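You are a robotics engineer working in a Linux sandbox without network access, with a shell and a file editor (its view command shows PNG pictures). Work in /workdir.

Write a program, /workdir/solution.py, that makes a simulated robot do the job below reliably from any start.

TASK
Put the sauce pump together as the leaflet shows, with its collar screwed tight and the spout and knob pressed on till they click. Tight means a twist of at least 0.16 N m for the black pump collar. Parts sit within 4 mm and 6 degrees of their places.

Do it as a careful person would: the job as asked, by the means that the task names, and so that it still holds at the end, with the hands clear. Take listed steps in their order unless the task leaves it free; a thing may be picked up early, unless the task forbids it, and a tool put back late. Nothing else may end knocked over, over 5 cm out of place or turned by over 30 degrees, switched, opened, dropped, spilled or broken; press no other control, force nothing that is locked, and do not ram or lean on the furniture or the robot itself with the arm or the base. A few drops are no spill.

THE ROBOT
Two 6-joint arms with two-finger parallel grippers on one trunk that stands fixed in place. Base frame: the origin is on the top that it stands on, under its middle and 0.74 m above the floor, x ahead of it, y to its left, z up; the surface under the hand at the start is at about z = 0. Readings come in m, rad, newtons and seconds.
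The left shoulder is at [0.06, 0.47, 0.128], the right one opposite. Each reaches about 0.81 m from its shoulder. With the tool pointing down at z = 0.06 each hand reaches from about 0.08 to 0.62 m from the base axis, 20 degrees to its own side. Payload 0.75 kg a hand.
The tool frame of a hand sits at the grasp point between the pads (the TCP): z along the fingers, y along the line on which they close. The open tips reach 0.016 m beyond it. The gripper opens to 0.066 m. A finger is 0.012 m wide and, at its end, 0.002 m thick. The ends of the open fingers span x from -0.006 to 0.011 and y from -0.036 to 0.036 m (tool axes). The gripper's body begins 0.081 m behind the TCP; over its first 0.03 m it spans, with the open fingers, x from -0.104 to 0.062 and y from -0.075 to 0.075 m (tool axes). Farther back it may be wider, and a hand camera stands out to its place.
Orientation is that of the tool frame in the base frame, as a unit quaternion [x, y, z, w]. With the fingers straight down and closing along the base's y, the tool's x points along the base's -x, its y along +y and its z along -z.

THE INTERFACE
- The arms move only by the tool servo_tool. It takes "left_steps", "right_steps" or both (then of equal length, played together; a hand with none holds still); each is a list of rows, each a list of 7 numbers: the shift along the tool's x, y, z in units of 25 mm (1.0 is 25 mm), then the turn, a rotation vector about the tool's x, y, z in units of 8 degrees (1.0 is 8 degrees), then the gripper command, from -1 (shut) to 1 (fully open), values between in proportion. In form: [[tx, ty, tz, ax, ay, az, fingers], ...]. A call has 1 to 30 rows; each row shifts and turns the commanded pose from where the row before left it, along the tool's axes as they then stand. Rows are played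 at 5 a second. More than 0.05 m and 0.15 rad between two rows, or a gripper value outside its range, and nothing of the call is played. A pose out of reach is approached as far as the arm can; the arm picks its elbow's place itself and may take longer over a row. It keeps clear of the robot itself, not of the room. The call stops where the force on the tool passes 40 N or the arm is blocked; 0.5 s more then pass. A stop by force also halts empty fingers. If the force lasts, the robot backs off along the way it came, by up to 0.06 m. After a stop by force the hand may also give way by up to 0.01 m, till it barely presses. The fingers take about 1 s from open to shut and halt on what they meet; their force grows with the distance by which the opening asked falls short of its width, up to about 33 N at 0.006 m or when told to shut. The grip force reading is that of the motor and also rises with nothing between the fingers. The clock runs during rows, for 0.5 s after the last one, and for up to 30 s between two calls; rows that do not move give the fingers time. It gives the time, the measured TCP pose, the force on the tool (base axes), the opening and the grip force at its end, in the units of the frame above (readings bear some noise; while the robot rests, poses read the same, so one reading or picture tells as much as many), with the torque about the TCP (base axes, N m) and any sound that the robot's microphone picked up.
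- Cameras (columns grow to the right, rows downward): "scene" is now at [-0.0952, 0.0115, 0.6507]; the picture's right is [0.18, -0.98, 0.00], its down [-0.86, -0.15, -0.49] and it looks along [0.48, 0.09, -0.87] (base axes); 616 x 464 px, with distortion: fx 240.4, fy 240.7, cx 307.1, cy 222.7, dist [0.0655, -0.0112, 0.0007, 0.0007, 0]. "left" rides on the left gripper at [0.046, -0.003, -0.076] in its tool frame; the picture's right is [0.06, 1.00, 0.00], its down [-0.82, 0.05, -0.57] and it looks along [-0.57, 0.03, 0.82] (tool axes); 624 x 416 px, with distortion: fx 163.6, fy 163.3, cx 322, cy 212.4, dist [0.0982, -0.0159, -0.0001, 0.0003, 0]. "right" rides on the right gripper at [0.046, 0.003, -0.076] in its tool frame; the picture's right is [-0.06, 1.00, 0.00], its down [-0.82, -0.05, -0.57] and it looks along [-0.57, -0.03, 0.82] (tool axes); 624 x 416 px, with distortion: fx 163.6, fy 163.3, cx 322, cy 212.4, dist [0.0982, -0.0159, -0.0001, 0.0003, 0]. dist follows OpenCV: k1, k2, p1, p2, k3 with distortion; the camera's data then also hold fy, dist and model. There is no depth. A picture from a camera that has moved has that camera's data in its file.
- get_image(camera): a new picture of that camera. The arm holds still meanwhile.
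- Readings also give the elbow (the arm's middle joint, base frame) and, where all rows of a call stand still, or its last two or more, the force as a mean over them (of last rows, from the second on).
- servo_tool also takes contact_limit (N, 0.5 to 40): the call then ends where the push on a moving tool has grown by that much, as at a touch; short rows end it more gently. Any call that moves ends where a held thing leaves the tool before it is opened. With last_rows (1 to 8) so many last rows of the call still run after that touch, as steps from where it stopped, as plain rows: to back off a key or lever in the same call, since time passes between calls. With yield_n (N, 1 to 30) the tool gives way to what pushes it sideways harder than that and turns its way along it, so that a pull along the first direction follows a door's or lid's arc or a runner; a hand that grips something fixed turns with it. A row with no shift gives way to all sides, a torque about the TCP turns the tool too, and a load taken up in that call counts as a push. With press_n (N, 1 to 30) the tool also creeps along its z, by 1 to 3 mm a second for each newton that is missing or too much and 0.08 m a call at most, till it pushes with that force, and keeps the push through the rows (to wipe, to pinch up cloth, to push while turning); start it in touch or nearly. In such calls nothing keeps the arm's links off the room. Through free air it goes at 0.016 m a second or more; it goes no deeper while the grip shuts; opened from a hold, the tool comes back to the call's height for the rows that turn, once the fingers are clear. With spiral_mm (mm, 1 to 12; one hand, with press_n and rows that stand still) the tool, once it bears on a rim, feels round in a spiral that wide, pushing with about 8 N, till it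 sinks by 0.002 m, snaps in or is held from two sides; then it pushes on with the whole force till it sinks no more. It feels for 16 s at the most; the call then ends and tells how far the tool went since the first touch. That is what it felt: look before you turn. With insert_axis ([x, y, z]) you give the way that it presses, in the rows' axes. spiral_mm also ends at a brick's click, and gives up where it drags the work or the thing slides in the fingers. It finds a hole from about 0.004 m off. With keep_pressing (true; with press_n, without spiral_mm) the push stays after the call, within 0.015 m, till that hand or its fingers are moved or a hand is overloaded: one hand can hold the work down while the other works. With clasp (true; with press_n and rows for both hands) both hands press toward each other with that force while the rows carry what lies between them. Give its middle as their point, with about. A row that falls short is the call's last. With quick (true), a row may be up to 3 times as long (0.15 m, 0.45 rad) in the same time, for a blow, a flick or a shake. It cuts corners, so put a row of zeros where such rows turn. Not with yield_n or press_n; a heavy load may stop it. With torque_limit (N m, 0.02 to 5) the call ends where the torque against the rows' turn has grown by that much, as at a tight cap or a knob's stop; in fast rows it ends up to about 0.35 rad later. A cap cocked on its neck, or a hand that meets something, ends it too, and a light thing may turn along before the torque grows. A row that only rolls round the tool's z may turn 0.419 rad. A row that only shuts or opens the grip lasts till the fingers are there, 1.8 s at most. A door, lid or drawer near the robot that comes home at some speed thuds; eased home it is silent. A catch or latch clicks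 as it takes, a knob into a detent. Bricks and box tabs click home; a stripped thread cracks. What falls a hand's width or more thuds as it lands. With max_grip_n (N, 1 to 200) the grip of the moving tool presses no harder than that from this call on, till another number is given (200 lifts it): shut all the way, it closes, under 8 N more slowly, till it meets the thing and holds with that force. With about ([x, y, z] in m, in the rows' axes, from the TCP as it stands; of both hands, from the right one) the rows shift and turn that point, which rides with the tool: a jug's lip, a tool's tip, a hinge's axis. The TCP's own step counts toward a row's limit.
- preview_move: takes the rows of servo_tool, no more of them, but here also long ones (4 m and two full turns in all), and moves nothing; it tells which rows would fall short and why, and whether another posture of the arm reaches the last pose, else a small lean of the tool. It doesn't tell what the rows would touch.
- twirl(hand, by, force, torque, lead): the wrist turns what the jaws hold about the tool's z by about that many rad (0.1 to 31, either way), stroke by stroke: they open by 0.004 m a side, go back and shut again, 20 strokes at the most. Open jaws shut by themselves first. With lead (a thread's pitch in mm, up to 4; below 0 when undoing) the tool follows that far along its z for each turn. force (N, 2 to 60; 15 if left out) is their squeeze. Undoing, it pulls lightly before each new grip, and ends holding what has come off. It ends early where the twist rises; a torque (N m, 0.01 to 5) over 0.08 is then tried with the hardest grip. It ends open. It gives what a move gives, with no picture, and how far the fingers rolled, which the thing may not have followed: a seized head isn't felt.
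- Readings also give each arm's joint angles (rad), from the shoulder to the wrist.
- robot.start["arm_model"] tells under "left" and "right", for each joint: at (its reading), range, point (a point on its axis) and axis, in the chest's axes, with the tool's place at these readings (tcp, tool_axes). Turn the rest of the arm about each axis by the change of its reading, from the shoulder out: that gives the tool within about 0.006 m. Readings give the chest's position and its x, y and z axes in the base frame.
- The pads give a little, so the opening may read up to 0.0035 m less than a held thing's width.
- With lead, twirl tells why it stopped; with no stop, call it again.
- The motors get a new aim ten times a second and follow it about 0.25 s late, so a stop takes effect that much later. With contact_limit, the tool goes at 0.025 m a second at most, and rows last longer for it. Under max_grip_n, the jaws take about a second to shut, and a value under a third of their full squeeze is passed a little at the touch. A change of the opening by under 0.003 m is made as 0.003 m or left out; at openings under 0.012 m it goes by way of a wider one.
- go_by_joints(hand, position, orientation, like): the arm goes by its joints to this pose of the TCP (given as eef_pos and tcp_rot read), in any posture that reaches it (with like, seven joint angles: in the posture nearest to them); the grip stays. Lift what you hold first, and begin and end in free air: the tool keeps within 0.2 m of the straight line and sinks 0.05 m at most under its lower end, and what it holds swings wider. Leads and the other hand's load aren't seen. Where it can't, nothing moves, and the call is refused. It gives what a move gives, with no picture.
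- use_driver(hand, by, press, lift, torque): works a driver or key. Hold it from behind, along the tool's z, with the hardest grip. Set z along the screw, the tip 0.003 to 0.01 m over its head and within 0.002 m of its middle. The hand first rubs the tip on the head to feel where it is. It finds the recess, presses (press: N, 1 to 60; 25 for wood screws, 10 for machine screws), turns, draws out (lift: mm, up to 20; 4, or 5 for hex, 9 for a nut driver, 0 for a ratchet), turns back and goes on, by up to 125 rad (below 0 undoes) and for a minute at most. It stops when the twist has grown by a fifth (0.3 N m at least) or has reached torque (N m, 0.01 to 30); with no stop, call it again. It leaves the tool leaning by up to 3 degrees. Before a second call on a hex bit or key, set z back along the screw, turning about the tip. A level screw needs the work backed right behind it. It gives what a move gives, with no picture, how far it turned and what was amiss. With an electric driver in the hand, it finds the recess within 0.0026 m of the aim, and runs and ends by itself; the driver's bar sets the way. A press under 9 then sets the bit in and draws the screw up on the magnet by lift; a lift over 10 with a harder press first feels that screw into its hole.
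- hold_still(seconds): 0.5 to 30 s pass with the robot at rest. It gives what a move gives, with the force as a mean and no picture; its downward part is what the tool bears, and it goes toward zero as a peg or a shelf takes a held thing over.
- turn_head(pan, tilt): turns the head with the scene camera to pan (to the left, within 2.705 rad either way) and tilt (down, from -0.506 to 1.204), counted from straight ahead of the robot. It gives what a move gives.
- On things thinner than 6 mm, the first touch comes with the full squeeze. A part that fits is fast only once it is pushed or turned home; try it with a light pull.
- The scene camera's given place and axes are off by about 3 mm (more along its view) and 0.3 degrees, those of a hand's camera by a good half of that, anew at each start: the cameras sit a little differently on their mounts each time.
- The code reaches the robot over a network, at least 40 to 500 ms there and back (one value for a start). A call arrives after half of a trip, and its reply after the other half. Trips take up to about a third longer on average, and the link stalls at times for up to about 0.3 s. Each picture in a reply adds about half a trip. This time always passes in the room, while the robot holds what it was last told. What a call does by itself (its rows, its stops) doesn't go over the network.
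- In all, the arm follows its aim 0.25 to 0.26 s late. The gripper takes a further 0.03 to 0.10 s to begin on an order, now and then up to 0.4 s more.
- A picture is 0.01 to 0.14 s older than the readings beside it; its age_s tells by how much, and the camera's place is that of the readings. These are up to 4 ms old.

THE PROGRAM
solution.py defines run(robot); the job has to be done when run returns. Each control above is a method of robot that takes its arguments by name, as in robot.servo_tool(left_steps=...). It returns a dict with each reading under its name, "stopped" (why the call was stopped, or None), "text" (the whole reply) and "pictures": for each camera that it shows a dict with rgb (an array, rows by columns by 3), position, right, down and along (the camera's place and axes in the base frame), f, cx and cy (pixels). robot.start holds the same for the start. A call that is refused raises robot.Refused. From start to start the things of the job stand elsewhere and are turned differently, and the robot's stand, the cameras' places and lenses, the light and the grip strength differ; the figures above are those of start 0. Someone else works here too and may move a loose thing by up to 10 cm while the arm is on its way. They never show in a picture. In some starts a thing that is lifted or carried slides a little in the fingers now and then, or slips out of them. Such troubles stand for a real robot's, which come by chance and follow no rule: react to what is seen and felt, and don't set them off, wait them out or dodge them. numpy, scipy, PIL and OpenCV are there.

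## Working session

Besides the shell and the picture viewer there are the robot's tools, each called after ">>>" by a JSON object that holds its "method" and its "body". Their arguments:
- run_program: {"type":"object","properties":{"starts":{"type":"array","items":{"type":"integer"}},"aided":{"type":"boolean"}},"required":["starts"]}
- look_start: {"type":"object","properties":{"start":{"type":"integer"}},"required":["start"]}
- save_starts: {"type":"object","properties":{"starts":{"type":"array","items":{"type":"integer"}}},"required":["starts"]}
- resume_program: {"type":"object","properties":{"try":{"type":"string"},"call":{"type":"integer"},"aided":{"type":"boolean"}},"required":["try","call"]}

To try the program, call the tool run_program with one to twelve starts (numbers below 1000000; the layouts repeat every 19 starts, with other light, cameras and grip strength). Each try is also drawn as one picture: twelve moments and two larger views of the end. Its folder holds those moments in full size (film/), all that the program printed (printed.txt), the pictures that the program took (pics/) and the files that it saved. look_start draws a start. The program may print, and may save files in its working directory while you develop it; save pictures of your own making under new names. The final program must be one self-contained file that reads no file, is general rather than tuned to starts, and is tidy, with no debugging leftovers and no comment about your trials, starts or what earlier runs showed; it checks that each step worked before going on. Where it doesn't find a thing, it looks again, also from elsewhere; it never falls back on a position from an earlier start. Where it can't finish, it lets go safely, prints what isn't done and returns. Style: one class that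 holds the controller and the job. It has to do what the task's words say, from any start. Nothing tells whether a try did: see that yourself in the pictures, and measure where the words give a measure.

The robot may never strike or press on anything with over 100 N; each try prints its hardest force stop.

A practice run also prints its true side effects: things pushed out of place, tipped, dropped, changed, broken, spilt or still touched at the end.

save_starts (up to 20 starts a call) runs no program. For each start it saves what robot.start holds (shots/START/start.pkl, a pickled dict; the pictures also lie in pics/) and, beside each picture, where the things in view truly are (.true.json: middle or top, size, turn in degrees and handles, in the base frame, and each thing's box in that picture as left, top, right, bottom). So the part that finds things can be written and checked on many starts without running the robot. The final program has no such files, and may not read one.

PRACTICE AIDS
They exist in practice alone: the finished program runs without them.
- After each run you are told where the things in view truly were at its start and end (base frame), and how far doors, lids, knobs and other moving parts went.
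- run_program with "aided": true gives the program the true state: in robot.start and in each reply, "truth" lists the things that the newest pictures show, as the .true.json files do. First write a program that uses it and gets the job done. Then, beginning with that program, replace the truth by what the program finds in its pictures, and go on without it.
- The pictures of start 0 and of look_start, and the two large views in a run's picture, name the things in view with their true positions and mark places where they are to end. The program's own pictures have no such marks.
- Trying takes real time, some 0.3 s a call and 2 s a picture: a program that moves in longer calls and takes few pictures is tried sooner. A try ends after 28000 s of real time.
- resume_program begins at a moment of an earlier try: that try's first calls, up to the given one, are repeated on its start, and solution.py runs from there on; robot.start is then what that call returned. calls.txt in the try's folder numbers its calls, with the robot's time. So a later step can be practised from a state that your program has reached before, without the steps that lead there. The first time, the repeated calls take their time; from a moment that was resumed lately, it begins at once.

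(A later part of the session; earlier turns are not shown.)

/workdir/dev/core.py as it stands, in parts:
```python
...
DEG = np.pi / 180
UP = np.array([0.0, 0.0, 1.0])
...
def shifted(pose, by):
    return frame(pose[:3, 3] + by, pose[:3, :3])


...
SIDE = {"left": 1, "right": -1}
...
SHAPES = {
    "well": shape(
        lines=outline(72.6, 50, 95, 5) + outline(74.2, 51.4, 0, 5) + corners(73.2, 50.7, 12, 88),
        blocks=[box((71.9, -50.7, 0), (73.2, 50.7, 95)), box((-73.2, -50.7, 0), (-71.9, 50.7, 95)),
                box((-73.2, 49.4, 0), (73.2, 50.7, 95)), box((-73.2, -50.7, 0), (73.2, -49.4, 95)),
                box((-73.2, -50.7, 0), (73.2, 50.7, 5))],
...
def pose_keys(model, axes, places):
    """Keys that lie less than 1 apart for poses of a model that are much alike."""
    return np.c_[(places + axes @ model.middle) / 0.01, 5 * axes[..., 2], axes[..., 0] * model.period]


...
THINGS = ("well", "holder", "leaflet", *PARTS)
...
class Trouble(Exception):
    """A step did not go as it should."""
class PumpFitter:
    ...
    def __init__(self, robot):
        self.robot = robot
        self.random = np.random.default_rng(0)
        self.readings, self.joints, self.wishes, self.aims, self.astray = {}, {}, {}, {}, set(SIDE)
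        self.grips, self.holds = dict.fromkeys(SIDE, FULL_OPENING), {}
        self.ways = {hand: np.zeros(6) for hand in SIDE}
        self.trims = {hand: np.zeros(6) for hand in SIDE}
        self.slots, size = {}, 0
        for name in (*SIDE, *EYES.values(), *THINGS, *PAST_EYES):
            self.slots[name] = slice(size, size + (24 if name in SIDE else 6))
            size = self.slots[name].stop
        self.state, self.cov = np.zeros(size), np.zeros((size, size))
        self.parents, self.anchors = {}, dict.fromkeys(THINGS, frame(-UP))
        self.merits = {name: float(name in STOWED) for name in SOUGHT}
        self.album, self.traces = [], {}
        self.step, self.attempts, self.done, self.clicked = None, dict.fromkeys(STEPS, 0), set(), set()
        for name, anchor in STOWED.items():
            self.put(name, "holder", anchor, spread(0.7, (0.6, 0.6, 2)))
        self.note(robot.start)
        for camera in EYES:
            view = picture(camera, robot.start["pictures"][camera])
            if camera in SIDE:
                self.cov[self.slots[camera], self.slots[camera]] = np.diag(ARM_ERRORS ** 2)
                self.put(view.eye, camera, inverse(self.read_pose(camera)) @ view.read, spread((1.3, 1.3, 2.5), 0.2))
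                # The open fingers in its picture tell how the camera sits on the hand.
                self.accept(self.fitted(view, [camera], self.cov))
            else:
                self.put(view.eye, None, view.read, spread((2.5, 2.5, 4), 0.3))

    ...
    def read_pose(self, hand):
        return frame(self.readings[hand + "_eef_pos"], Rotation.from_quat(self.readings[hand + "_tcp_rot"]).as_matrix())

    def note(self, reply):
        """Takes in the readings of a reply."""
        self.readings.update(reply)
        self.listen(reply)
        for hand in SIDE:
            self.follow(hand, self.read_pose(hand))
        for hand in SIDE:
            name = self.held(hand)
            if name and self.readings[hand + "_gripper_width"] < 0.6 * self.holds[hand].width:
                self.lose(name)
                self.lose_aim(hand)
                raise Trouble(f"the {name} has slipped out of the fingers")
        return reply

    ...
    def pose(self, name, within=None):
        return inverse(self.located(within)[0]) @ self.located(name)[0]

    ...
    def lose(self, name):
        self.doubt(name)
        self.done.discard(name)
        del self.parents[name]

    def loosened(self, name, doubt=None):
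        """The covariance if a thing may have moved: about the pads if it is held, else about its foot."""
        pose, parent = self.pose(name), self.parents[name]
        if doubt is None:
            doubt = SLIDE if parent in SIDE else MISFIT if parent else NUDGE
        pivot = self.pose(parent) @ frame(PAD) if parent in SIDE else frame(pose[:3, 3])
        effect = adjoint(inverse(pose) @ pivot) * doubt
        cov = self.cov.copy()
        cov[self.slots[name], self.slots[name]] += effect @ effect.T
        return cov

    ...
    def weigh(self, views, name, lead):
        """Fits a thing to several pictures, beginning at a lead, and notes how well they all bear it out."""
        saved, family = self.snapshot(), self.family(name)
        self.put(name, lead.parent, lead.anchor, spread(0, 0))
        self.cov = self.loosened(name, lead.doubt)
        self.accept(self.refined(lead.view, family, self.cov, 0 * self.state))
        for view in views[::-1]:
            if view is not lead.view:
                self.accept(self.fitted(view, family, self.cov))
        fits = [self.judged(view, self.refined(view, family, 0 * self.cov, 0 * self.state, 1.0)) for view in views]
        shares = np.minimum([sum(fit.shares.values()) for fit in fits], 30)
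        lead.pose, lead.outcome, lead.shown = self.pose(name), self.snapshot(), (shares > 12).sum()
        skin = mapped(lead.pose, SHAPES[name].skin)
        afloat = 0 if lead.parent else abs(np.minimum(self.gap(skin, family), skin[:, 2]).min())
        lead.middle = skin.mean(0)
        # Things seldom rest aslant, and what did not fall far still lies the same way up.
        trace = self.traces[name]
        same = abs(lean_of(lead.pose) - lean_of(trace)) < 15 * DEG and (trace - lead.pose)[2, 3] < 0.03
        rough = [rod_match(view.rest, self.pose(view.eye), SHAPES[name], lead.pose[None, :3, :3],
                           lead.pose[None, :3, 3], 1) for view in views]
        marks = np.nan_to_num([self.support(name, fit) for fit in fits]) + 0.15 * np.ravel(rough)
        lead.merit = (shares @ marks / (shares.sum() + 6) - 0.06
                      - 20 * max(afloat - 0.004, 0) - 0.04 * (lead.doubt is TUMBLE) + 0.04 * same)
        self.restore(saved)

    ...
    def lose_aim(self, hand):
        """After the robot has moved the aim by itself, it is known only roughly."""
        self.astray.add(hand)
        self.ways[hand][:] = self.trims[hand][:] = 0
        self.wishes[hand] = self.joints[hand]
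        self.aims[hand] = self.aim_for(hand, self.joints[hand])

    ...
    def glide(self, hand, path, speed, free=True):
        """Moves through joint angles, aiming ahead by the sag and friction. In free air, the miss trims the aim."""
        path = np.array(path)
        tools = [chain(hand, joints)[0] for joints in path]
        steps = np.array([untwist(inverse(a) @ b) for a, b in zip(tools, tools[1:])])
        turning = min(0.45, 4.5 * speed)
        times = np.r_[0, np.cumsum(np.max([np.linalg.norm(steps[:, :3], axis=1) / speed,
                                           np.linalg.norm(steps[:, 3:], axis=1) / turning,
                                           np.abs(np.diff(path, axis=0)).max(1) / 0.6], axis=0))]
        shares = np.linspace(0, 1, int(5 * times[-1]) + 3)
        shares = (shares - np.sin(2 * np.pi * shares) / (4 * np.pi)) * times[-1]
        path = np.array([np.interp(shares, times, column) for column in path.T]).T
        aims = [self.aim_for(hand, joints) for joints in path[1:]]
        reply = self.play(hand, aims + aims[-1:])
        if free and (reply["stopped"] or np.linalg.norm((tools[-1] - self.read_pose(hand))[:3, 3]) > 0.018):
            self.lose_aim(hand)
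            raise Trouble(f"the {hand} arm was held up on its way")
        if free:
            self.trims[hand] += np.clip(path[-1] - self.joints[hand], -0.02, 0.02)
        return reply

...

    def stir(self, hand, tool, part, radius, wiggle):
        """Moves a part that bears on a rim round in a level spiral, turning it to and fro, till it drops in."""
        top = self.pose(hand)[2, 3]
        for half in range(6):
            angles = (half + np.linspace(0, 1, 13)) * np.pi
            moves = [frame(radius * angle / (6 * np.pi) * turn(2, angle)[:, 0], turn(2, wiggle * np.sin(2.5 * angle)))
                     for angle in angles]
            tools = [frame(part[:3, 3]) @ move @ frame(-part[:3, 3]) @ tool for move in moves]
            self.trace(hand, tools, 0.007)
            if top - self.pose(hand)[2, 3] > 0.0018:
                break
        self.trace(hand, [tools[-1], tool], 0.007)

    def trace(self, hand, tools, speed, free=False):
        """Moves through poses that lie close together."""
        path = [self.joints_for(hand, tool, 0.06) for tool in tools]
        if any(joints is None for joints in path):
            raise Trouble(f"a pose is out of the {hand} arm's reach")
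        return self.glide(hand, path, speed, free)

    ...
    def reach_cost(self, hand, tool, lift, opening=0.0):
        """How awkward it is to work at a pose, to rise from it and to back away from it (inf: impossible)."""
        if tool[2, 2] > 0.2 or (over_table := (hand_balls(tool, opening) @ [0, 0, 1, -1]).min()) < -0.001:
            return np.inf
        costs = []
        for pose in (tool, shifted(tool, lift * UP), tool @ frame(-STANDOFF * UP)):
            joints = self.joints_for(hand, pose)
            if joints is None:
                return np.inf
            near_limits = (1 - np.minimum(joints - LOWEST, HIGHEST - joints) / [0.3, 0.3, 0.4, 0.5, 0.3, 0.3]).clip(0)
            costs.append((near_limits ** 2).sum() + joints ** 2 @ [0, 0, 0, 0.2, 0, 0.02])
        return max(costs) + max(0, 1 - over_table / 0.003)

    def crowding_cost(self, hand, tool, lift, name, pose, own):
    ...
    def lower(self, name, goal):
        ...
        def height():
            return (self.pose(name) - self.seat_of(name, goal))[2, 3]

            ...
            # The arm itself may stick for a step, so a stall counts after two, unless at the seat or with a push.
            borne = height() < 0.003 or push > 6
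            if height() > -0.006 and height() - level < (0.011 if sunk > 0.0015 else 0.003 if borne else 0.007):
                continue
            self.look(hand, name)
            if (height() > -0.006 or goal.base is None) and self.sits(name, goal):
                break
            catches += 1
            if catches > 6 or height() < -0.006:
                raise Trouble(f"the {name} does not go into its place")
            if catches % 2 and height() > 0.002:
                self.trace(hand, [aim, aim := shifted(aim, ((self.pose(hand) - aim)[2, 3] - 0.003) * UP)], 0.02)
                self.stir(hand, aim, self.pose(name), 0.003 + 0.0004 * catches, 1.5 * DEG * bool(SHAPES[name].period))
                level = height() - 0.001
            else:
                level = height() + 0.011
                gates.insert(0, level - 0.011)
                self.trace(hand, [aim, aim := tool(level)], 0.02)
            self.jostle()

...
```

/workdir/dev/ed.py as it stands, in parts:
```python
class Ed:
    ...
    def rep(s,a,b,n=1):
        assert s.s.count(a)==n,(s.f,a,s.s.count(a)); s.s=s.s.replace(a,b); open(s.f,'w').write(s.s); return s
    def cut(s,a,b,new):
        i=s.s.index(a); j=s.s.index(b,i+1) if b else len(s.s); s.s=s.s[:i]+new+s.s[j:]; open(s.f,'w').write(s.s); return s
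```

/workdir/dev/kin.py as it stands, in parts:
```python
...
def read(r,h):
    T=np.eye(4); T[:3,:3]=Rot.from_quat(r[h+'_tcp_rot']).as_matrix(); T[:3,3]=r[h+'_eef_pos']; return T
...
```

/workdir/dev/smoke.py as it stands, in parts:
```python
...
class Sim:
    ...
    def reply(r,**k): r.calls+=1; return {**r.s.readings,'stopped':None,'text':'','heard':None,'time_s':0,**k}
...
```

```bash
cd /workdir; cat src/b_shapes.py; cat dev/ed.py; cat dev/x8.py; cat dev/build.sh
```

```text
# --------------------------------------------------------------------------------------- shapes

BARREL_X, RISER_X = -31, 31


def outline(half_x, half_y, z, cut=3):
    return [line for side in (-1, 1) for line in (
        ((cut - half_x, side * half_y, z), (half_x - cut, side * half_y, z)),
        ((side * half_x, cut - half_y, z), (side * half_x, half_y - cut, z)))]


def corners(half_x, half_y, low, high):
    return [((x, y, low), (x, y, high)) for x in (-half_x, half_x) for y in (-half_y, half_y)]


def circle(radius, z, count, x=0):
    return [(x + radius * np.cos(a), radius * np.sin(a), z) for a in np.arange(count) * 2 * np.pi / count]


def sheet(x, rise):
    """A point of the leaflet's face, which leans back."""
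    return x, -92 + 153.5 * rise, 2 + 262 * rise


def box(low, high):
    """A convex solid as rows of (outward normal, offset)."""
    return np.c_[np.r_[np.eye(3), -np.eye(3)], np.r_[high, np.negative(low)]]


def edge_points(model, eye, count):
    """Points on a model's edges as seen from eye (in its frame), count for each stretch of edge,
    and the step from each point to the next."""
    ends = list(model.lines)
    for a, b, radius in model.tubes:
        along = (b - a) / np.linalg.norm(b - a)
        out = eye - a - along * ((eye - a) @ along) + 1e-9
        near = min(radius / np.linalg.norm(out), 0.999)
        out /= np.linalg.norm(out)
        across = np.cross(along, out) * np.sqrt(1 - near ** 2)
        ends += [np.array([a, b]) + radius * (near * out + side * across) for side in (-1, 1)]
    ends = np.reshape(ends, (-1, 2, 3))
    steps = np.repeat((ends[:, 1] - ends[:, 0]) / count, count, axis=0)
    points = np.repeat(ends[:, 0], count, axis=0) + steps * np.tile(np.arange(count) + 0.5, len(ends))[:, None]
    angles = (np.arange(4 * count) + 0.5) * np.pi / (2 * count)
    round_ = np.c_[np.cos(angles), np.sin(angles), 0 * angles]
    return (np.vstack([points] + [(x, 0, z) + radius * round_ for x, z, radius in model.rings]),
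            np.vstack([steps] + [np.cross(UP, round_) * radius * np.pi / (2 * count) for *_, radius in model.rings]))


def blocked(model, points, eye, skin=0.0004):
    """Whether the model's solids stand between each point and the eye (all in its frame)."""
    ray = eye - points + 1e-10
    hidden = np.zeros(len(points), bool)

    def radius_at(share, x):
        return np.hypot(points[:, 0] + share * ray[:, 0] - x, points[:, 1] + share * ray[:, 1])

    def through_solid(enter, leave):
        hit = enter < leave
        for x, radius in model.holes:
            hit &= np.maximum(radius_at(enter, x), radius_at(leave, x)) > radius + skin
        return hit

    for block in model.blocks:
        rate = ray @ block[:, :3].T
        share = (block[:, 3] - skin - points @ block[:, :3].T) / rate
        hidden |= through_solid(np.where(rate < 0, share, 0).max(1), np.where(rate > 0, share, 1).min(1))
    for x, low, high, radius in model.drums:
        caps = (np.array([[low + skin], [high - skin]]) - points[:, 2]) / ray[:, 2]
        enter, leave = caps.min(0).clip(0), np.minimum(caps.max(0), 1)
        nearest = -((points[:, 0] - x) * ray[:, 0] + points[:, 1] * ray[:, 1]) / (ray[:, :2] ** 2).sum(1)
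        hidden |= through_solid(enter, leave) & (radius_at(nearest.clip(enter, leave), x) < radius - skin)
    return hidden


def clearance(model, points):
    """A lower bound on each point's distance from the model's solids (points in its frame)."""
    gaps = [(points @ block[:, :3].T - block[:, 3]).max(1) for block in model.blocks]
    gaps += [np.maximum(np.hypot(points[:, 0] - x, points[:, 1]) - radius,
                        np.maximum(low - points[:, 2], points[:, 2] - high))
             for x, low, high, radius in model.drums]
    return np.min(gaps, axis=0)


def skin_points(model):
    """Points all over a model's surface, to test its clearance from other things."""
    points = [edge_points(model, eye, 7)[0] for eye in np.eye(3)[:2]]
    points += [circle(radius, z, 8, x) for x, low, high, radius in model.drums for z in (low, high)]
    points += [[(x, y, z) for x in (block[0, 3], -block[3, 3]) for y in (block[1, 3], -block[4, 3])
                for z in (block[2, 3], -block[5, 3])] for block in model.blocks]
    points = np.vstack(points)
    return points[np.unique(np.round(points / 0.008), axis=0, return_index=True)[1]]


def shape(lines=(), rings=(), posts=(), tubes=(), blocks=(), drums=(), holes=(), spots=(), period=360,
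          vivid=False, fill="busy", blur=0.25, rests=(), dip=0):
    """A model for the cameras and for keeping clear.

    Edges: lines, rings (x, z, radius), and the outlines of tubes (end, end, radius) and posts.
    Solids: blocks, drums and posts (x, bottom, top, radius), pierced by holes (x, radius).
    Spots: (colour, 1 or -1 for present or absent, points); a vivid thing is known by them, and those
    inside a solid show from all sides. Its round solids have the colour fill.
    It may lie turned about its x axis by one of the angles in rests, with that axis pointing down by dip.
    The shape repeats after period degrees, and its edges are true to blur millimetres.
    """
    tubes = [*tubes, *(((x, 0, low), (x, 0, high), radius) for x, low, high, radius in posts)]
    model = Bag(lines=np.reshape(lines, (-1, 2, 3)) * MM, rings=np.reshape(rings, (-1, 3)) * MM,
                tubes=[(np.array(a) * MM, np.array(b) * MM, radius * MM) for a, b, radius in tubes],
                blocks=[block * [1, 1, 1, MM] for block in blocks],
                drums=np.reshape([*drums, *posts], (-1, 4)) * MM, holes=np.reshape(holes, (-1, 2)) * MM,
                period=period * DEG, vivid=vivid, fill=fill, blur=blur * MM)
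    model.spots = [(colour, sign, points, clearance(model, points).max() < -MM)
                   for colour, sign, points in spots for points in [np.array(points) * MM]]
    model.skin = skin_points(model)
    model.radius = np.linalg.norm(model.skin[:, :2], axis=1).max()
    model.middle = (model.skin.min(0) + model.skin.max(0)) / 2
    model.rests = [np.eye(4)] + [frame(-(model.skin @ axes[2]).min() * UP, axes)
                                 for angle in rests for axes in [turn(1, dip * DEG) @ turn(0, angle * DEG)]]
    # A rough model for wide searches: rods (end, end, radius), of which lines and rings are the thinnest.
    chords = [pair for x, z, radius in rings if radius > 12
              for points in [circle(radius, z, 8, x)] for pair in zip(points, np.roll(points, 1, axis=0))]
    model.rods = MM * np.array([(*a, *b, 0) for a, b in (*lines, *chords)] + [(*a, *b, r) for a, b, r in tubes]
                               + [(x, 0, low, x, 0, high, radius) for x, low, high, radius in drums if high > low + 5])
    return model


SHAPES = {
    "well": shape(
        lines=outline(72.6, 50, 95, 5) + outline(74.2, 51.4, 0, 5) + corners(73.2, 50.7, 12, 88),
        blocks=[box((71.9, -50.7, 0), (73.2, 50.7, 95)), box((-73.2, -50.7, 0), (-71.9, 50.7, 95)),
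                box((-73.2, 49.4, 0), (73.2, 50.7, 95)), box((-73.2, -50.7, 0), (73.2, -49.4, 95)),
                box((-73.2, -50.7, 0), (73.2, 50.7, 5))],
        spots=[("red", 1, [(x, y, z) for x in (-36, 0, 36) for y in (-53, 53) for z in (41, 66)]),
               ("blue", -1, [(x, y, 20) for x in (-40, 40) for y in (-20, 20)])],
        period=180, blur=0.4),
    "body": shape(
        lines=outline(52, 18, 11.5) + outline(52, 18, 0),
        rings=[(BARREL_X, 114, 10.9), (BARREL_X, 113.5, 14.6), (RISER_X, 113, 5.3)],
        posts=[(BARREL_X, 12, 102, 14.8), (RISER_X, 12, 102, 7.1), (RISER_X, 102, 113, 5.3)],
        blocks=[box((-52, -18, 0), (52, 18, 12))], drums=[(BARREL_X, 102, 113.5, 14.6)],
        spots=[("dark", 1, circle(4, 114, 4, BARREL_X))], rests=(92, -92)),
    "lid": shape(
        lines=outline(78, 55.5, 10.3),
        rings=[(BARREL_X, 24, 21.5), (BARREL_X, 24, 15.5), (BARREL_X, 10.3, 21.5), (RISER_X, 10.3, 8.4)],
        blocks=[box((-78, -55.5, 8), (78, 55.5, 10.3))], drums=[(BARREL_X, 8, 24, 21.5)],
        holes=[(BARREL_X, 15.5), (RISER_X, 8.4)],
        spots=[("plain", 1, [(x, y, 10.5) for x in (-62, 5, 58) for y in (-38, 38)] + [(58, 0, 10.5)])]),
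    "plunger": shape(
        rings=[(0, 61.5, 11.2), (0, 76.8, 11.2), (0, 144, 3.2)],
        posts=[(0, 61.5, 76.8, 11.2), (0, 77, 134, 5.5), (0, 134, 144, 3.2)], drums=[(0, 0, 61.5, 9.5)],
        spots=[("plain", 1, [(0, 0, 145)])], period=0, rests=(88,)),
    "collar": shape(
        rings=[(0, 0, 20.3), (0, 19.5, 20.3), (0, 0, 15.5), (0, 19.5, 6.8)],
        posts=[(0, 0, 19.5, 20.3)], holes=[(0, 6.5)],
        spots=[("dark", 1, circle(14, 12, 6)), ("dark", -1, circle(33, 8, 8)), ("red", -1, circle(10, 12, 3)),
               ("blue", -1, circle(10, 12, 3))],
        period=0, vivid=True, fill="dark", rests=(90, 180)),
    "spout": shape(
        rings=[(0, 29.9, 7.5), (0, 27.7, 9.5), (0, 0, 9.5)], posts=[(0, 0, 27.7, 9.45)],
        tubes=[((10, 0, 22.4), (62, 0, 22.4), 4.8), ((71.5, 0, 17.3), (80.5, 0, 3.6), 4.8)],
        blocks=[box((9, -3.4, 19), (67, 3.4, 25.8)),
                np.r_[box((66, -3.4, 1), (84, 3.4, 24)), [(0.835, 0, 0.55, 72.6), (-0.835, 0, -0.55, -65.8)]]],
        drums=[(0, 27, 29.9, 7.5)], rests=(90, -90, 180), dip=3.2),
    "knob": shape(
        rings=[(0, 15.2, 19.2), (0, 26.2, 19.2), (0, 0, 10.5)], posts=[(0, 15.2, 26.2, 19.2), (0, 0, 15.2, 10.5)],
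        spots=[("red", 1, circle(12, 21, 6)), ("red", -1, circle(33, 15, 8))],
        period=0, vivid=True, fill="red", rests=(59, 98, 180)),
    "holder": shape(
        lines=outline(60, 35, 33.4) + outline(60, 35, 0) + corners(60, 35, 2, 31),
        blocks=[box((-60, -35, 0), (60, 35, 33.6)), box((50, -5, 33), (58, 5, 52))], drums=[(20, 33, 46, 5.3)],
        spots=[("blue", 1, [(x, y, 34) for x in (-50, -10, 45) for y in (-26, 26)])],
        vivid=True, fill="blue", blur=0.4),
    "leaflet": shape(
        lines=[(sheet(x, rise), sheet(x + 103, rise)) for x in (-208, -104, 0, 104) for rise in (0, 1)]
        + [(sheet(x, rise), sheet(x, rise + 0.33)) for x in (-210, 210) for rise in (0, 0.33, 0.67)],
        blocks=[np.r_[box((-210, -96, 0), (210, 96, 264)), [[0, -0.863, 0.505, 80]]]],
        spots=[("bright", 1, [sheet(x, rise) for x in (-195, -100, 0, 100, 195) for rise in (0.06, 0.3, 0.6, 0.96)]),
               ("plain", 1, [sheet(x, rise) for x, rise in (
                   (50, 0.95), (115, 0.95), (180, 0.95), (155, 0.5), (155, 0.38), (-175, 0.17), (-35, 0.17))]),
               ("plain", -1, [sheet(x, rise) for x, rise in (
                   (-180, 0.94), (-135, 0.94), (-80, 0.94), (-40, 0.94), (-50, 0.78), (52, 0.78), (147, 0.75),
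                   (-151, 0.46), (-43, 0.47), (52, 0.3), (-105, 0.18))])],
        vivid=True, blur=2),
    "stand": shape(
        blocks=[box((-220, y - 55, 0), (-20, y + 55, 45)) for y in (-470, 470)]
        + [box((-40, y - 100, 0), (160, y + 100, 15)) for y in (-470, 470)]
        + [box((-5, y - 65, 0), (125, y + 65, 90)) for y in (-470, 470)],
        drums=[(0, 0, 45, 53), (0, 45, 100, 38)] + [(2 - 0.26 * z, z, z + 110, 31) for z in (100, 200, 300, 400)]),
}

# The +y finger with the jaws shut, in the tool frame: its blade and its knuckle as convex hulls,
# and the edges of it that the hand's camera sees against the table.
FINGER_HULLS = [
    np.array([(7, 0, 16.5), (-3, 0, 16.5), (7, 2, 16.5), (-19, 6.8, -58), (18.5, 5.6, -38),
              (18, 24, -42), (-19, 24, -58)]) * MM,
    np.array([(x, y, z) for y in (6.3, 24.5) for x, z in
              ((18.5, -39), (25, -44), (28, -49), (28, -56), (19, -78), (-15, -60), (-15, -85))]) * MM]
FINGER_EDGES = np.array([((7, 0.36, 16.5), (-3, 0.36, 16.5)), ((-3.5, 0.94, 14), (-14, 2.05, -35)),
                         ((8.23, 2.6, 15), (12.94, 11, -7))])
SHAPES.update(dict.fromkeys(SIDE, shape(
    lines=[(line + [0, FULL_OPENING / 2 / MM, 0]) * [1, side, 1] for line in FINGER_EDGES for side in (-1, 1)])))
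# Balls (x, y, z, radius) that enclose a finger, and the rest of the hand.
FINGER_BALLS = np.array([(x, y, z, radius) for z, y, radius, xs in (
    (15, 1.2, 1.5, (-3, 2, 7)), (8, 2.5, 2.5, (-3, 2, 7)), (0, 4, 3.5, (-4, 2, 8)), (-10, 6.5, 5, (-4, 8)),
    (-22, 9.5, 7, (-5, 9)), (-36, 13, 9, (-6, 11)), (-52, 16, 11, (-8, 5, 18)), (-70, 16, 12, (-8, 12)))
    for x in xs]) * MM
HAND_BALLS = np.array([(x, y, -97, 18) for x in (-18, 18) for y in (-60, -30, 0, 30, 60)]
                      + [(48, 0, -80, 15), (-50, 0, -112, 24), (-80, 0, -106, 27), (0, 0, -135, 38),
                         (0, 0, -175, 40)]) * MM


def hand_balls(tool, opening):
    """Balls that enclose the fingers and the hand."""
    finger = FINGER_BALLS + [0, opening / 2, 0, 0]
    balls = np.vstack([finger, finger * [1, -1, 1, 1], HAND_BALLS])
    return np.c_[mapped(tool, balls[:, :3]), balls[:, 3]]


def arm_balls(hand, joints):
    """Balls that enclose the arm above the hand."""
    shoulder, elbow, wrist = chain(hand, joints)[1][1:4]
    links = np.vstack([np.linspace(wrist, elbow, 8), np.linspace(elbow, shoulder, 7)[1:5]])
    return np.c_[links, [0.045, 0.045, 0.04, 0.03, 0.03, 0.035, 0.045, 0.05] + [0.05] * 4]


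# ------------------------------------------------------------------------------------- pictures

COVERED, STALE = 1, 2


def picture(camera, data):
    """A picture with what the edge and colour tests need, and the camera's pose as it is read.
    Its mask marks the pixels that the hand covers, and those whose edges are stale and do not count."""
    rgb = data["rgb"].astype(np.float32)
    left, _, right = np.linalg.svd(np.c_[data["right"], data["down"], data["along"]])
    return Bag(eye=camera + " eye", read=frame(data["position"], left @ right), rgb=rgb, tones=16 * np.sqrt(rgb + 6),
               focal=(float(data["f"]), float(data.get("fy", data["f"]))),
               centre=(float(data["cx"]), float(data["cy"])), lens=[float(k) for k in data.get("dist", np.zeros(5))],
               mask=np.zeros(rgb.shape[:2], np.uint8), balls=np.zeros((0, 4)), maps={})


def pixels(view, points):
    """Where points in the camera's frame show in the picture."""
    flat = points[..., :2] / np.maximum(points[..., 2:], 0.002)
    x, y = flat[..., 0], flat[..., 1]
    square = np.minimum(x * x + y * y, 5.3)
    k1, k2, p1, p2 = view.lens[:4]
    scale = 1 + square * (k1 + k2 * square) + 2 * (p1 * y + p2 * x).clip(-0.01, 0.01)
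    return np.stack([(x * scale + p2 * square) * view.focal[0] + view.centre[0],
                     (y * scale + p1 * square) * view.focal[1] + view.centre[1]], -1)


def sample(image, places, blend=cv2.INTER_LINEAR, outside=0.0):
    """The image's values at an array of pixel places."""
    count = places.size // 2
    grid = np.zeros((count // 1024 * 1024 + 1024, 2), np.float32)
    grid[:count] = places.reshape(-1, 2).clip(-9999, 9999)
    values = cv2.remap(image, grid.reshape(-1, 1024, 2), None, blend, borderValue=(outside,) * 4)
    return values.reshape(len(grid), -1)[:count].reshape(places.shape[:-1] + image.shape[2:])


def finger_mask(view, mount, opening):
    """Marks the pixels that a hand's own fingers and body cover."""
    mask = np.zeros_like(view.mask)
    share = np.linspace(0, 1, 20)[:, None]
    for side in (-1, 1):
        for hull in FINGER_HULLS:
            points = mapped(inverse(mount), (hull + [0, opening / 2, 0]) * [1, side, 1])
            rim = cv2.convexHull((points[:, :2] / np.maximum(points[:, 2:], 0.004)).astype(np.float32))
            rim = (rim * (1 - share) + np.roll(rim, -1, axis=0) * share).reshape(-1, 2)
            cv2.fillPoly(mask, [pixels(view, np.c_[rim, np.ones(len(rim))]).round().astype(np.int32)], COVERED)
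    mask[int(view.centre[1] + 1.1 * view.focal[1]):] = COVERED
    return cv2.dilate(mask, np.ones((5, 5), np.uint8))


def colour_map(view, colour):
    """From -1 (surely not) to 1 (surely) for each pixel."""
    if colour not in view.maps:
        red, green, blue = np.moveaxis(cv2.GaussianBlur(view.rgb, (0, 0), 0.7), 2, 0)
        value = np.maximum(np.maximum(red, green), blue)
        usual = np.percentile(value[view.mask != COVERED], 65)
        if colour == "plain":
            level = 2 - cv2.morphologyEx(np.sqrt(value), cv2.MORPH_GRADIENT, np.ones((3, 3))) * 2.5
            level = np.minimum(level, (value / usual - 0.5) * 8)
        elif colour == "busy":
            level = cv2.morphologyEx(cv2.GaussianBlur(view.tones, (0, 0), 0.8), cv2.MORPH_GRADIENT, np.ones((3, 3)))
            level = cv2.erode(cv2.dilate(level.mean(2), np.ones((5, 5))), np.ones((7, 7)))
            level = 1.5 * np.log2((level + 0.01) / (1.5 * np.median(level) + 6))
            level = np.minimum(level, (1 - 2 * colour_map(view, "blue").clip(0)).clip(-1, view.mask != STALE))
        else:
            level = {"red": ((red - green) / (red + 15) - 0.31) * 10, "blue": ((blue - red) / (blue + 15) - 0.27) * 8,
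                     "dark": (0.53 - value / usual) * 9, "bright": (blue / usual - 0.85) * 6}[colour]
        view.maps[colour] = (level.clip(-1, 1) * (view.mask != COVERED)).astype(np.float32)
    return view.maps[colour]


def edge_field(view, blur):
    """Blurred edge strength as a vector of twice the edge's angle: clutter cancels out in it."""
    if blur not in view.maps:
        tones = cv2.GaussianBlur(view.tones, (0, 0), 0.6)
        dx, dy = (cv2.Sobel(tones, cv2.CV_32F, *order, scale=0.125) for order in ((1, 0), (0, 1)))
        field = np.dstack([(dx * dx - dy * dy).mean(2), (2 * dx * dy).mean(2)])
        field *= ((view.mask == 0) / (np.linalg.norm(field, axis=2) + 9))[..., None]
        view.maps[blur] = cv2.GaussianBlur(field, (0, 0), blur)
    return view.maps[blur]


def edge_match(view, blur, places, normals):
    field = sample(edge_field(view, blur), places)
    x, y = normals[..., 0], normals[..., 1]
    return field[..., 0] * (x * x - y * y) + field[..., 1] * 2 * x * y


def rod_match(view, camera, model, axes, places, blur):
    """How well a model's rods suit a picture, by their outlines and their colour, at each of many poses."""
    back, radii = np.float32(inverse(camera)), np.float32(model.rods[:, 6])
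    ends = np.float32(model.rods[:, :6]).reshape(-1, 3) @ (back[:3, :3] @ axes).swapaxes(1, 2)
    ends += mapped(back, places)[:, None]
    starts, steps = pixels(view, ends[:, ::2]), pixels(view, ends[:, 1::2])
    steps -= starts
    spans, scales = np.linalg.norm(steps, axis=-1) + 1e-3, view.focal[0] / np.linalg.norm(ends[:, ::2], axis=-1)
    normals = steps[..., ::-1] * np.float32([1, -1]) / spans[..., None]
    points = np.stack([starts + share * steps for share in (0.05, 0.35, 0.65, 0.95)])
    aside = normals * (radii * scales)[..., None]
    sides = [edge_match(view, blur, points + side * aside, normals).mean(0) for side in (-1, 1)]
    colours = cv2.GaussianBlur(colour_map(view, model.fill), (0, 0), blur / 2)
    fill = np.mean([sample(colours, points + side * aside).mean(0) for side in (-0.6, 0.6)], axis=0)
    lengths = np.linalg.norm(model.rods[:, :3] - model.rods[:, 3:6], axis=1)
    shown, weights = np.minimum(spans / scales / lengths, 1), np.sqrt(lengths * (radii + 0.003))
    scores = (np.minimum(*sides) + sum(sides) / 4) * shown + np.minimum(fill, fill * shown) / 2
    return scores @ weights / weights.sum()


def edge_peaks(view, places, normals, reach):
    """Offsets and weights of the best edges that cross each normal, within reach pixels."""
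    offsets = np.arange(-np.ceil(reach) - 1, np.ceil(reach) + 1.1, 0.5)
    line = places[:, None] + offsets[:, None] * normals[:, None]
    aside = 1.2 * normals[:, None, ::-1] * [1, -1]
    tones = sum(sample(view.tones, line + k * aside, cv2.INTER_CUBIC) for k in (-1, 0, 1)) / 3
    slope = np.sqrt(((tones[:, 2:] - tones[:, :-2]) ** 2).mean(2))
    covered = sample(view.mask, line[:, 1:-1], cv2.INTER_NEAREST, COVERED) > 0
    before, here, after = slope[:, :-2], slope[:, 1:-1], slope[:, 2:]
    peak = (here > before) & (here >= after) & ~covered[:, :-2] & ~covered[:, 2:]
    where = offsets[2:-2] + peak * 0.25 * (before - after) / np.minimum(before - 2 * here + after, -1e-6)
    weights = peak * here ** 2 / (here ** 2 + 9) * np.sqrt(here / (here + 25))
    best = np.argsort(-weights, axis=1)[:, :6]
    return np.take_along_axis(where, best, 1), np.take_along_axis(weights, best, 1)


def nearest_edges(peaks, offsets, width):
    """The offset of the edge near each expected offset, and how sure it is (0 to 1)."""
    where, weights = peaks
    pull = weights * np.exp(-0.5 * ((where - offsets[:, None]) / width) ** 2)
    total = pull.sum(1)
    return (pull * where).sum(1) / (total + 1e-9), total / (total + 0.08)


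def pose_keys(model, axes, places):
    """Keys that lie less than 1 apart for poses of a model that are much alike."""
    return np.c_[(places + axes @ model.middle) / 0.01, 5 * axes[..., 2], axes[..., 0] * model.period]


def distinct(keys, scores, apart, count):
    """The indices of the best scores whose keys lie this far apart."""
    order, chosen = np.argsort(-scores), []
    while len(order) and len(chosen) < count:
        chosen.append(order[0])
        order = order[np.linalg.norm(keys[order] - keys[order[0]], axis=1) > apart]
    return chosen


class Ed:
    def __init__(s,f): s.f='/workdir/'+f; s.s=open(s.f).read()
    def rep(s,a,b,n=1):
        assert s.s.count(a)==n,(s.f,a,s.s.count(a)); s.s=s.s.replace(a,b); open(s.f,'w').write(s.s); return s
    def cut(s,a,b,new):
        i=s.s.index(a); j=s.s.index(b,i+1) if b else len(s.s); s.s=s.s[:i]+new+s.s[j:]; open(s.f,'w').write(s.s); return s

class Drill(Dbg):
    """practice only: opens the fingers somewhere along each part's first carry"""
    def glide(s,hand,path,speed,free=True):
        name=s.held(hand)
        if not(free and name in s.todo and len(path)>12 and speed==0.1): return super().glide(hand,path,speed,free)
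        s.todo.remove(name); k=int(2+(len(path)-5)*s.rng.uniform()**1.7)
        super().glide(hand,path[:k],speed); at=brief(s.pose(name)); s.lose(name); s.grips[hand]=FULL_OPENING
        super().glide(hand,path[k-1:k+2],speed,False); s.squeeze(hand,FULL_OPENING)
        t=[(t['centre'],t['tilt']) for t in s.robot.last.get('truth',[]) if NAMES.get(t['name'])==name]; s.say('SPOILT',name,t); print('dropped',name,'at',at,'share %.2f'%(k/len(path)),t)
        raise Trouble('dropped on purpose')
    def fit(s,name):
        r=super().fit(name)
        if r and s.attempts[name]>2: print(' ',name,'took',s.attempts[name])
        return r
def run(robot):
    s=Drill(robot); s.rng=np.random.default_rng(int(robot.start['pictures']['scene']['rgb'].sum())); s.todo=list(PARTS)
    try: s.assemble()
    except Exception as e: s.say(traceback.format_exc()); print('CRASH',repr(e))
    s.say('END',[(NAMES[t['name']],t['centre'],t['yaw'],t['tilt']) for t in s.robot.last.get('truth',[])])
#!/bin/bash
# build.sh [extra files]: concatenates src (+ extras) into solution.py; dev/core.py is always the plain build
cd /workdir
cat src/*.py > dev/core.py
cat src/*.py "$@" > solution.py
python3 -c "import ast;ast.parse(open('/workdir/solution.py').read())"
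```

```bash
cd /workdir; cp -r src dev/src_044; cat > /tmp/e.py <<'EOF'
exec(open('/workdir/dev/ed.py').read())
Ed('src/d_filter.py').rep("""        self.album, self.traces = [], {}
""","""        self.album, self.traces, self.blunders = [], {}, {name: [] for name in (*SIDE, *THINGS)}
""").rep("""    def loosened(self, name, doubt=None):""","""    def blunder(self, name):
        \"\"\"Notes that a hand's work has failed at its pose, or that a thing was not found at its pose.\"\"\"
        self.blunders[name].append(self.pose(name))

    def blundered(self, name, pose, within):
        \"\"\"How often that has happened within so many centimetres, or tens of degrees, of a pose.\"\"\"
        poses = np.array([pose, *self.blunders[name]])
        keys = pose_keys(SHAPES[name], poses[:, :3, :3], poses[:, :3, 3])
        return (np.linalg.norm(keys[1:] - keys[0], axis=1) < within).sum()

    def loosened(self, name, doubt=None):""")
Ed('src/g_plan.py').rep("""        return max(costs) + max(0, 1 - over_table / 0.003)
""","""        return max(costs) + max(0, 1 - over_table / 0.003) + 2 * self.blundered(hand, tool, 3)
""")
Ed('src/e_vision.py').rep("""        lead.merit = (shares @ marks / (shares.sum() + 6) - 0.06
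""","""        lead.merit = (shares @ marks / (shares.sum() + 6) - 0.06 - 0.05 * self.blundered(name, lead.pose, 1.5)
""")
Ed('src/f_motion.py').rep("""        if free and (reply["stopped"] or np.linalg.norm((tools[-1] - self.read_pose(hand))[:3, 3]) > 0.018):
            self.lose_aim(hand)
            raise Trouble(f"the {hand} arm was held up on its way")
        if free:
""","""        miss, push = np.linalg.norm((tools[-1] - self.read_pose(hand))[:3, 3]), reply[hand + "_contact_force"][2]
        if free and (reply["stopped"] or miss > 0.018 or push > 27):
            self.blunder(hand)
            self.lose_aim(hand)
            raise Trouble(f"the {hand} arm was held up on its way")
        if free and push < 15:
""").cut("    def stir(self","        for half in range(6):","""    def stir(self, hand, start, part, radius, wiggle):
        \"\"\"Moves a part that bears on a rim round in a level spiral, turning it to and fro, till it drops in.
        It goes on from an earlier goal (start) with a lighter push, and gives the goal at which it ends.\"\"\"
        top = self.pose(hand)[2, 3]
        tool = shifted(start, (top - start[2, 3] - 0.003) * UP)
        self.trace(hand, [start, tool], 0.02)
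""").rep("""        self.trace(hand, [tools[-1], tool], 0.007)
""","""        self.trace(hand, [tools[-1], tool], 0.007)
        return tool
""")
Ed('src/h_steps.py').rep("""                self.trace(hand, [aim, aim := shifted(aim, ((self.pose(hand) - aim)[2, 3] - 0.003) * UP)], 0.02)
                self.stir(hand, aim, self.pose(name), 0.003 + 0.0004 * catches, 1.5 * DEG * bool(SHAPES[name].period))
""","""                wiggle = 1.5 * DEG * bool(SHAPES[name].period)
                aim = self.stir(hand, aim, self.pose(name), 0.003 + 0.0004 * catches, wiggle)
""").rep("""            if catches > 6 or height() < -0.006:
""","""            if catches > 6 or height() < -0.006:
                self.blunder(hand)
""").rep("""            self.lose(name)
            raise Trouble(f"the fingers missed the {name}")
""","""            self.blunder(hand)
            self.blunder(name)
            self.lose(name)
            raise Trouble(f"the fingers missed the {name}")
""")
EOF
python3 /tmp/e.py; cat src/*.py > dev/core.py; cat dev/s1.py; cat dev/dbg.py; cat dev/g2.py; cat dev/x6.py
```

```text
import glob,re,numpy as np
rows=[]
for f in sorted(glob.glob('runs/0[234]*_start*/log.txt')):
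    inap=None;k=0
    for l in open(f):
        m=re.match(r' *(\d+) +(\d+) ( *) (\S+)',l)
        if not m: continue
        d=len(m[3]); w=m[4]
        if w=='approach': inap=d;k=0;nm=l.split()[4]; continue
        if inap is not None and d<=inap: inap=None
        if inap is not None and w=='glide' and d==inap+1:
            k+=1; e=np.array(re.search(r'err \[(.*?)\]',l)[1].split(),float); F=np.array(re.search(r'F \[(.*?)\]',l)[1].split(),float)
            rows.append((np.linalg.norm(e),e[2],F[2],k,nm,f.split('/')[1],m[1]))
print(len(rows)); a=np.array([r[:3] for r in rows]); print(np.percentile(a,[50,90,99,99.9],axis=0).round(1))
for r in sorted(rows,key=lambda r:-r[1])[:34]:
    if r[5]!='044_start13': print('%.1f %.1f %.1f'%r[:3],*r[3:])
print(); 
for r in sorted(rows,key=lambda r:-r[2])[:24]:
    if r[5]!='044_start13': print('%.1f %.1f %.1f'%r[:3],*r[3:])

import functools, traceback
class Tap:
    """passes calls on to the robot and logs them"""
    def __init__(s,robot): s.r=robot; s.start=robot.start; s.Refused=robot.Refused; s.n=0; s.f=open('log.txt','w'); s.truth={}; s.depth=0; s.t=0
    def say(s,*a): print('%3d %5.0f %s'%(s.n,s.t,' '*s.depth),*a,file=s.f,flush=True)
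    def __getattr__(s,k):
        def call(**kw):
            o=getattr(s.r,k)(**kw); s.n+=1; s.t=o.get('time_s',s.t); s.last=o
            extra=[l for l in o.get('text','').split('\n') if l.strip() and not l.startswith(('left_','right_','time_s','chest','head pan')) and 'joints allow' not in l]
            if k!='get_image' and (o.get('stopped') or extra): s.say('>>',k,o.get('stopped'),' / '.join(extra)[:500])
            return o
        return call
def brief(a):
    if isinstance(a,(str,int)): return str(a)
    if isinstance(a,float): return '%.4g'%a
    if isinstance(a,np.ndarray) and a.shape==(4,4): return '[%s y%.0f l%.1f]'%(' '.join('%.1f'%v for v in a[:3,3]/MM),yaw_of(a)/DEG,lean_of(a)/DEG)
    if isinstance(a,Bag): return '{'+' '.join('%s=%s'%(k,'h%.0f t%.0f x%.0f z%.1f'%(np.arctan2(-v[0,1],v[1,1])/DEG,np.arctan2(-v[2,0],-v[2,2])/DEG,mapped(v,PAD)[0]/MM,mapped(v,PAD)[2]/MM) if k=='grasp' else brief(v)) for k,v in vars(a).items() if k in('cost','hand','grasp','merit','shown','pose','base') or k=='anchor' and getattr(a,'base',1) is None)+'}'
    if isinstance(a,list) and a and hasattr(a[0],'shown'): return ' '.join(map(brief,a[:3]))
    if a is None or isinstance(a,(bool,np.bool_)): return str(a)
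    return '.'
QUIET=set('rummage possible candidates weigh leads news picking listen seated judged refitted attempt empty_hands home support seat_of jostle chosen review snapshot restore placing steer read_pose note follow held load known family true_tool joints_for located pose put attach loosened shoot balls in_sight marks projected guesses refined fitted accept hue verdicts sightings gap play aim_for lose_aim straight room grasp reach_cost crowding_cost seats look glide trace bear slide sight seek squeeze root missing twist_on muster close_on'.split())
class Dbg(PumpFitter):
    def __init__(s,robot):
        super().__init__(Tap(robot)); s.say=s.robot.say
    def look(s,camera,*watched):
        before=s.dump(); v=super().look(camera,*watched); n=s.robot.n; tr=s.robot.last.get('truth',[])
        pickle.dump((before,camera,watched,s.robot.last),open('look%03d.pkl'%n,'wb'))
        cv2.imwrite('o%03d.jpg'%n,overlay(s,v)[:,:,::-1],[1,88])
        e=truth_error(s,tr); ref=e.get('well',np.zeros(5))*[1,1,0,0,0]
        s.say('look',camera,' '.join('%s:%.2f'%kv for kv in v.verdicts.items()),'| err',show({k:a-ref for k,a in e.items() if k in watched and k!='well'}))
        for k in watched:
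            p=s.parents.get(k)
            if p in SIDE: s.say('   in hand',k,'grip pt',np.round(mapped(s.pose(k,p),s.holds[p].place)/MM,1),'axis',np.round(s.pose(k,p)[:3,2],3),'world',brief(s.pose(k)))
            elif p: s.say('   on',p,k,brief(s.pose(k,p)))
        return v
    def dump(s):
        import copy
        return copy.deepcopy({k:({a:b for a,b in v.items() if a not in('pictures','truth')} if k=='readings' else v) for k,v in vars(s).items() if k not in('robot','say','album','rng')})
    def glide(s,hand,path,speed,free=True):
        r=super().glide(hand,path,speed,free); a=chain(hand,path[-1])[0]; b=s.read_pose(hand)
        s.say('glide' if free else 'push ',hand,'z %.1f'%(s.pose(hand)[2,3]/MM),'err',np.round((b[:3,3]-a[:3,3])/MM,1),'%.1f'%(np.linalg.norm(untwist(inverse(a)@b)[3:])/DEG),'F',np.array(r[hand+'_contact_force']),'w %.1f'%(r[hand+'_gripper_width']/MM),'T %.2f'%s.twist_on(hand)); return r
    def bear(s,hand,force,tool=None):
        r=super().bear(hand,force,tool); s.say('bear',force,brief(s.pose(hand)),'F',np.array(r[hand+'_contact_force']),'T',np.array(r[hand+'_torque']),'w %.1f'%(r[hand+'_gripper_width']/MM),[(NAMES[t['name']],t['centre'],t['tilt']) for t in r.get('truth',[]) if NAMES[t['name']] in ('plunger',s.step)]); return r
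    def play(s,hand,aims):
        r=super().play(hand,aims); pickle.dump((s.robot.n,hand,s.aims[hand],s.joints[hand],r[hand+'_contact_force'],r[hand+'_torque'],s.load(hand),hand in s.astray,s.ways[hand].copy(),s.trims[hand].copy(),s.grips[hand]),open('motor.pkl','ab')); return r
    def squeeze(s,hand,*a,**k):
        w=super().squeeze(hand,*a,**k); s.say('squeeze',hand,*map(brief,a),'-> %.1f'%(w/MM),s.readings[hand+'_gripper_force']); return w
def wrap(name):
    f=getattr(PumpFitter,name)
    def g(s,*a,**k):
        s.say(name,*map(brief,a)); s.robot.depth+=1; t=time.process_time()
        if s.robot.depth<=4 and name not in('plan','sits','later_cost','stopovers','find','ranked'): pickle.dump(s.dump(),open('state%03d.pkl'%s.robot.n,'wb'))
        try: r=f(s,*a,**k)
        except Exception as e: s.robot.depth-=1; s.say('!!',name,repr(e)); raise
        s.robot.depth-=1
        if r is not None: s.say('=',name,brief(r),'%.1fs'%(time.process_time()-t))
        return r
    setattr(Dbg,name,g)
for _n,_f in list(vars(PumpFitter).items()):
    if callable(_f) and not isinstance(_f,staticmethod) and not _n.startswith('_') and _n not in QUIET: wrap(_n)
def resumed(robot,path):
    s=Dbg.__new__(Dbg); d=pickle.load(open(path,'rb')); vars(s).update(d[0] if isinstance(d,tuple) else d); vars(s).setdefault('step',None); pad(s); s.robot=Tap(robot); s.say=s.robot.say; s.robot.n=int(path[-7:-4]); return s
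exec(open('/workdir/dev/t4.py').read().split('def one')[0])
import sys
def state(path):
    s=PumpFitter.__new__(PumpFitter); d=pickle.load(open(path,'rb')); vars(s).update(d[0] if isinstance(d,tuple) else d); return s
def desc(v): return 'h%.0f t%.0f x%.0f z%.1f'%(np.arctan2(-v[0,1],v[1,1])/DEG,np.arctan2(-v[2,0],-v[2,2])/DEG,mapped(v,PAD)[0]/MM,mapped(v,PAD)[2]/MM)
if __name__=='__main__':
    s=state(sys.argv[1]); n='spout'; P=s.pose(n); print(np.round(P,3), 'body',np.round(s.pose('body')[:3,3],3),yaw_of(s.pose('body'))/DEG)
    ok=[]
    for g in grasps_of(n):
        for h in SIDE:
            c=s.reach_cost(h,P@g.pose,.03,g.opening)
            if c<np.inf:
                c2=s.crowding_cost(h,P@g.pose,.03,n,P,[])
                if c2<np.inf: ok.append((c+c2,h,desc(g.pose)))
    print(len(grasps_of(n)),len(ok)); [print(o) for o in sorted(ok)[:8]]
    seat=[]
    for g in grasps_of(n):
        for h in SIDE:
            c=s.placing(n,h,g.pose,s.seats(n)).cost
            if c<np.inf: seat.append((round(abs(np.arccos(-g.pose[2,2]))/DEG),round(c,1),h,desc(g.pose),np.round(g.pose[:3,2],2).tolist()))
    print(len(seat)); [print(o) for o in sorted(seat,key=lambda o:-abs(o[4][1]))[:14]]

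def run(robot):
    s=resumed(robot,'/workdir/runs/037_start4/state162.pkl'); s.holds.setdefault('right',PARTS['plunger'].holds[0])
    print(s.parents,s.done)
    try:
        s.let_go('right'); s.check_lid(s.sight('right','plunger')); s.done.add('plunger'); print(s.done); s.assemble()
    except Exception as e: s.say(traceback.format_exc()); print('CRASH',repr(e))
    s.say('END',[(NAMES[t['name']],t['centre'],t['yaw'],t['tilt']) for t in s.robot.last.get('truth',[])])
```

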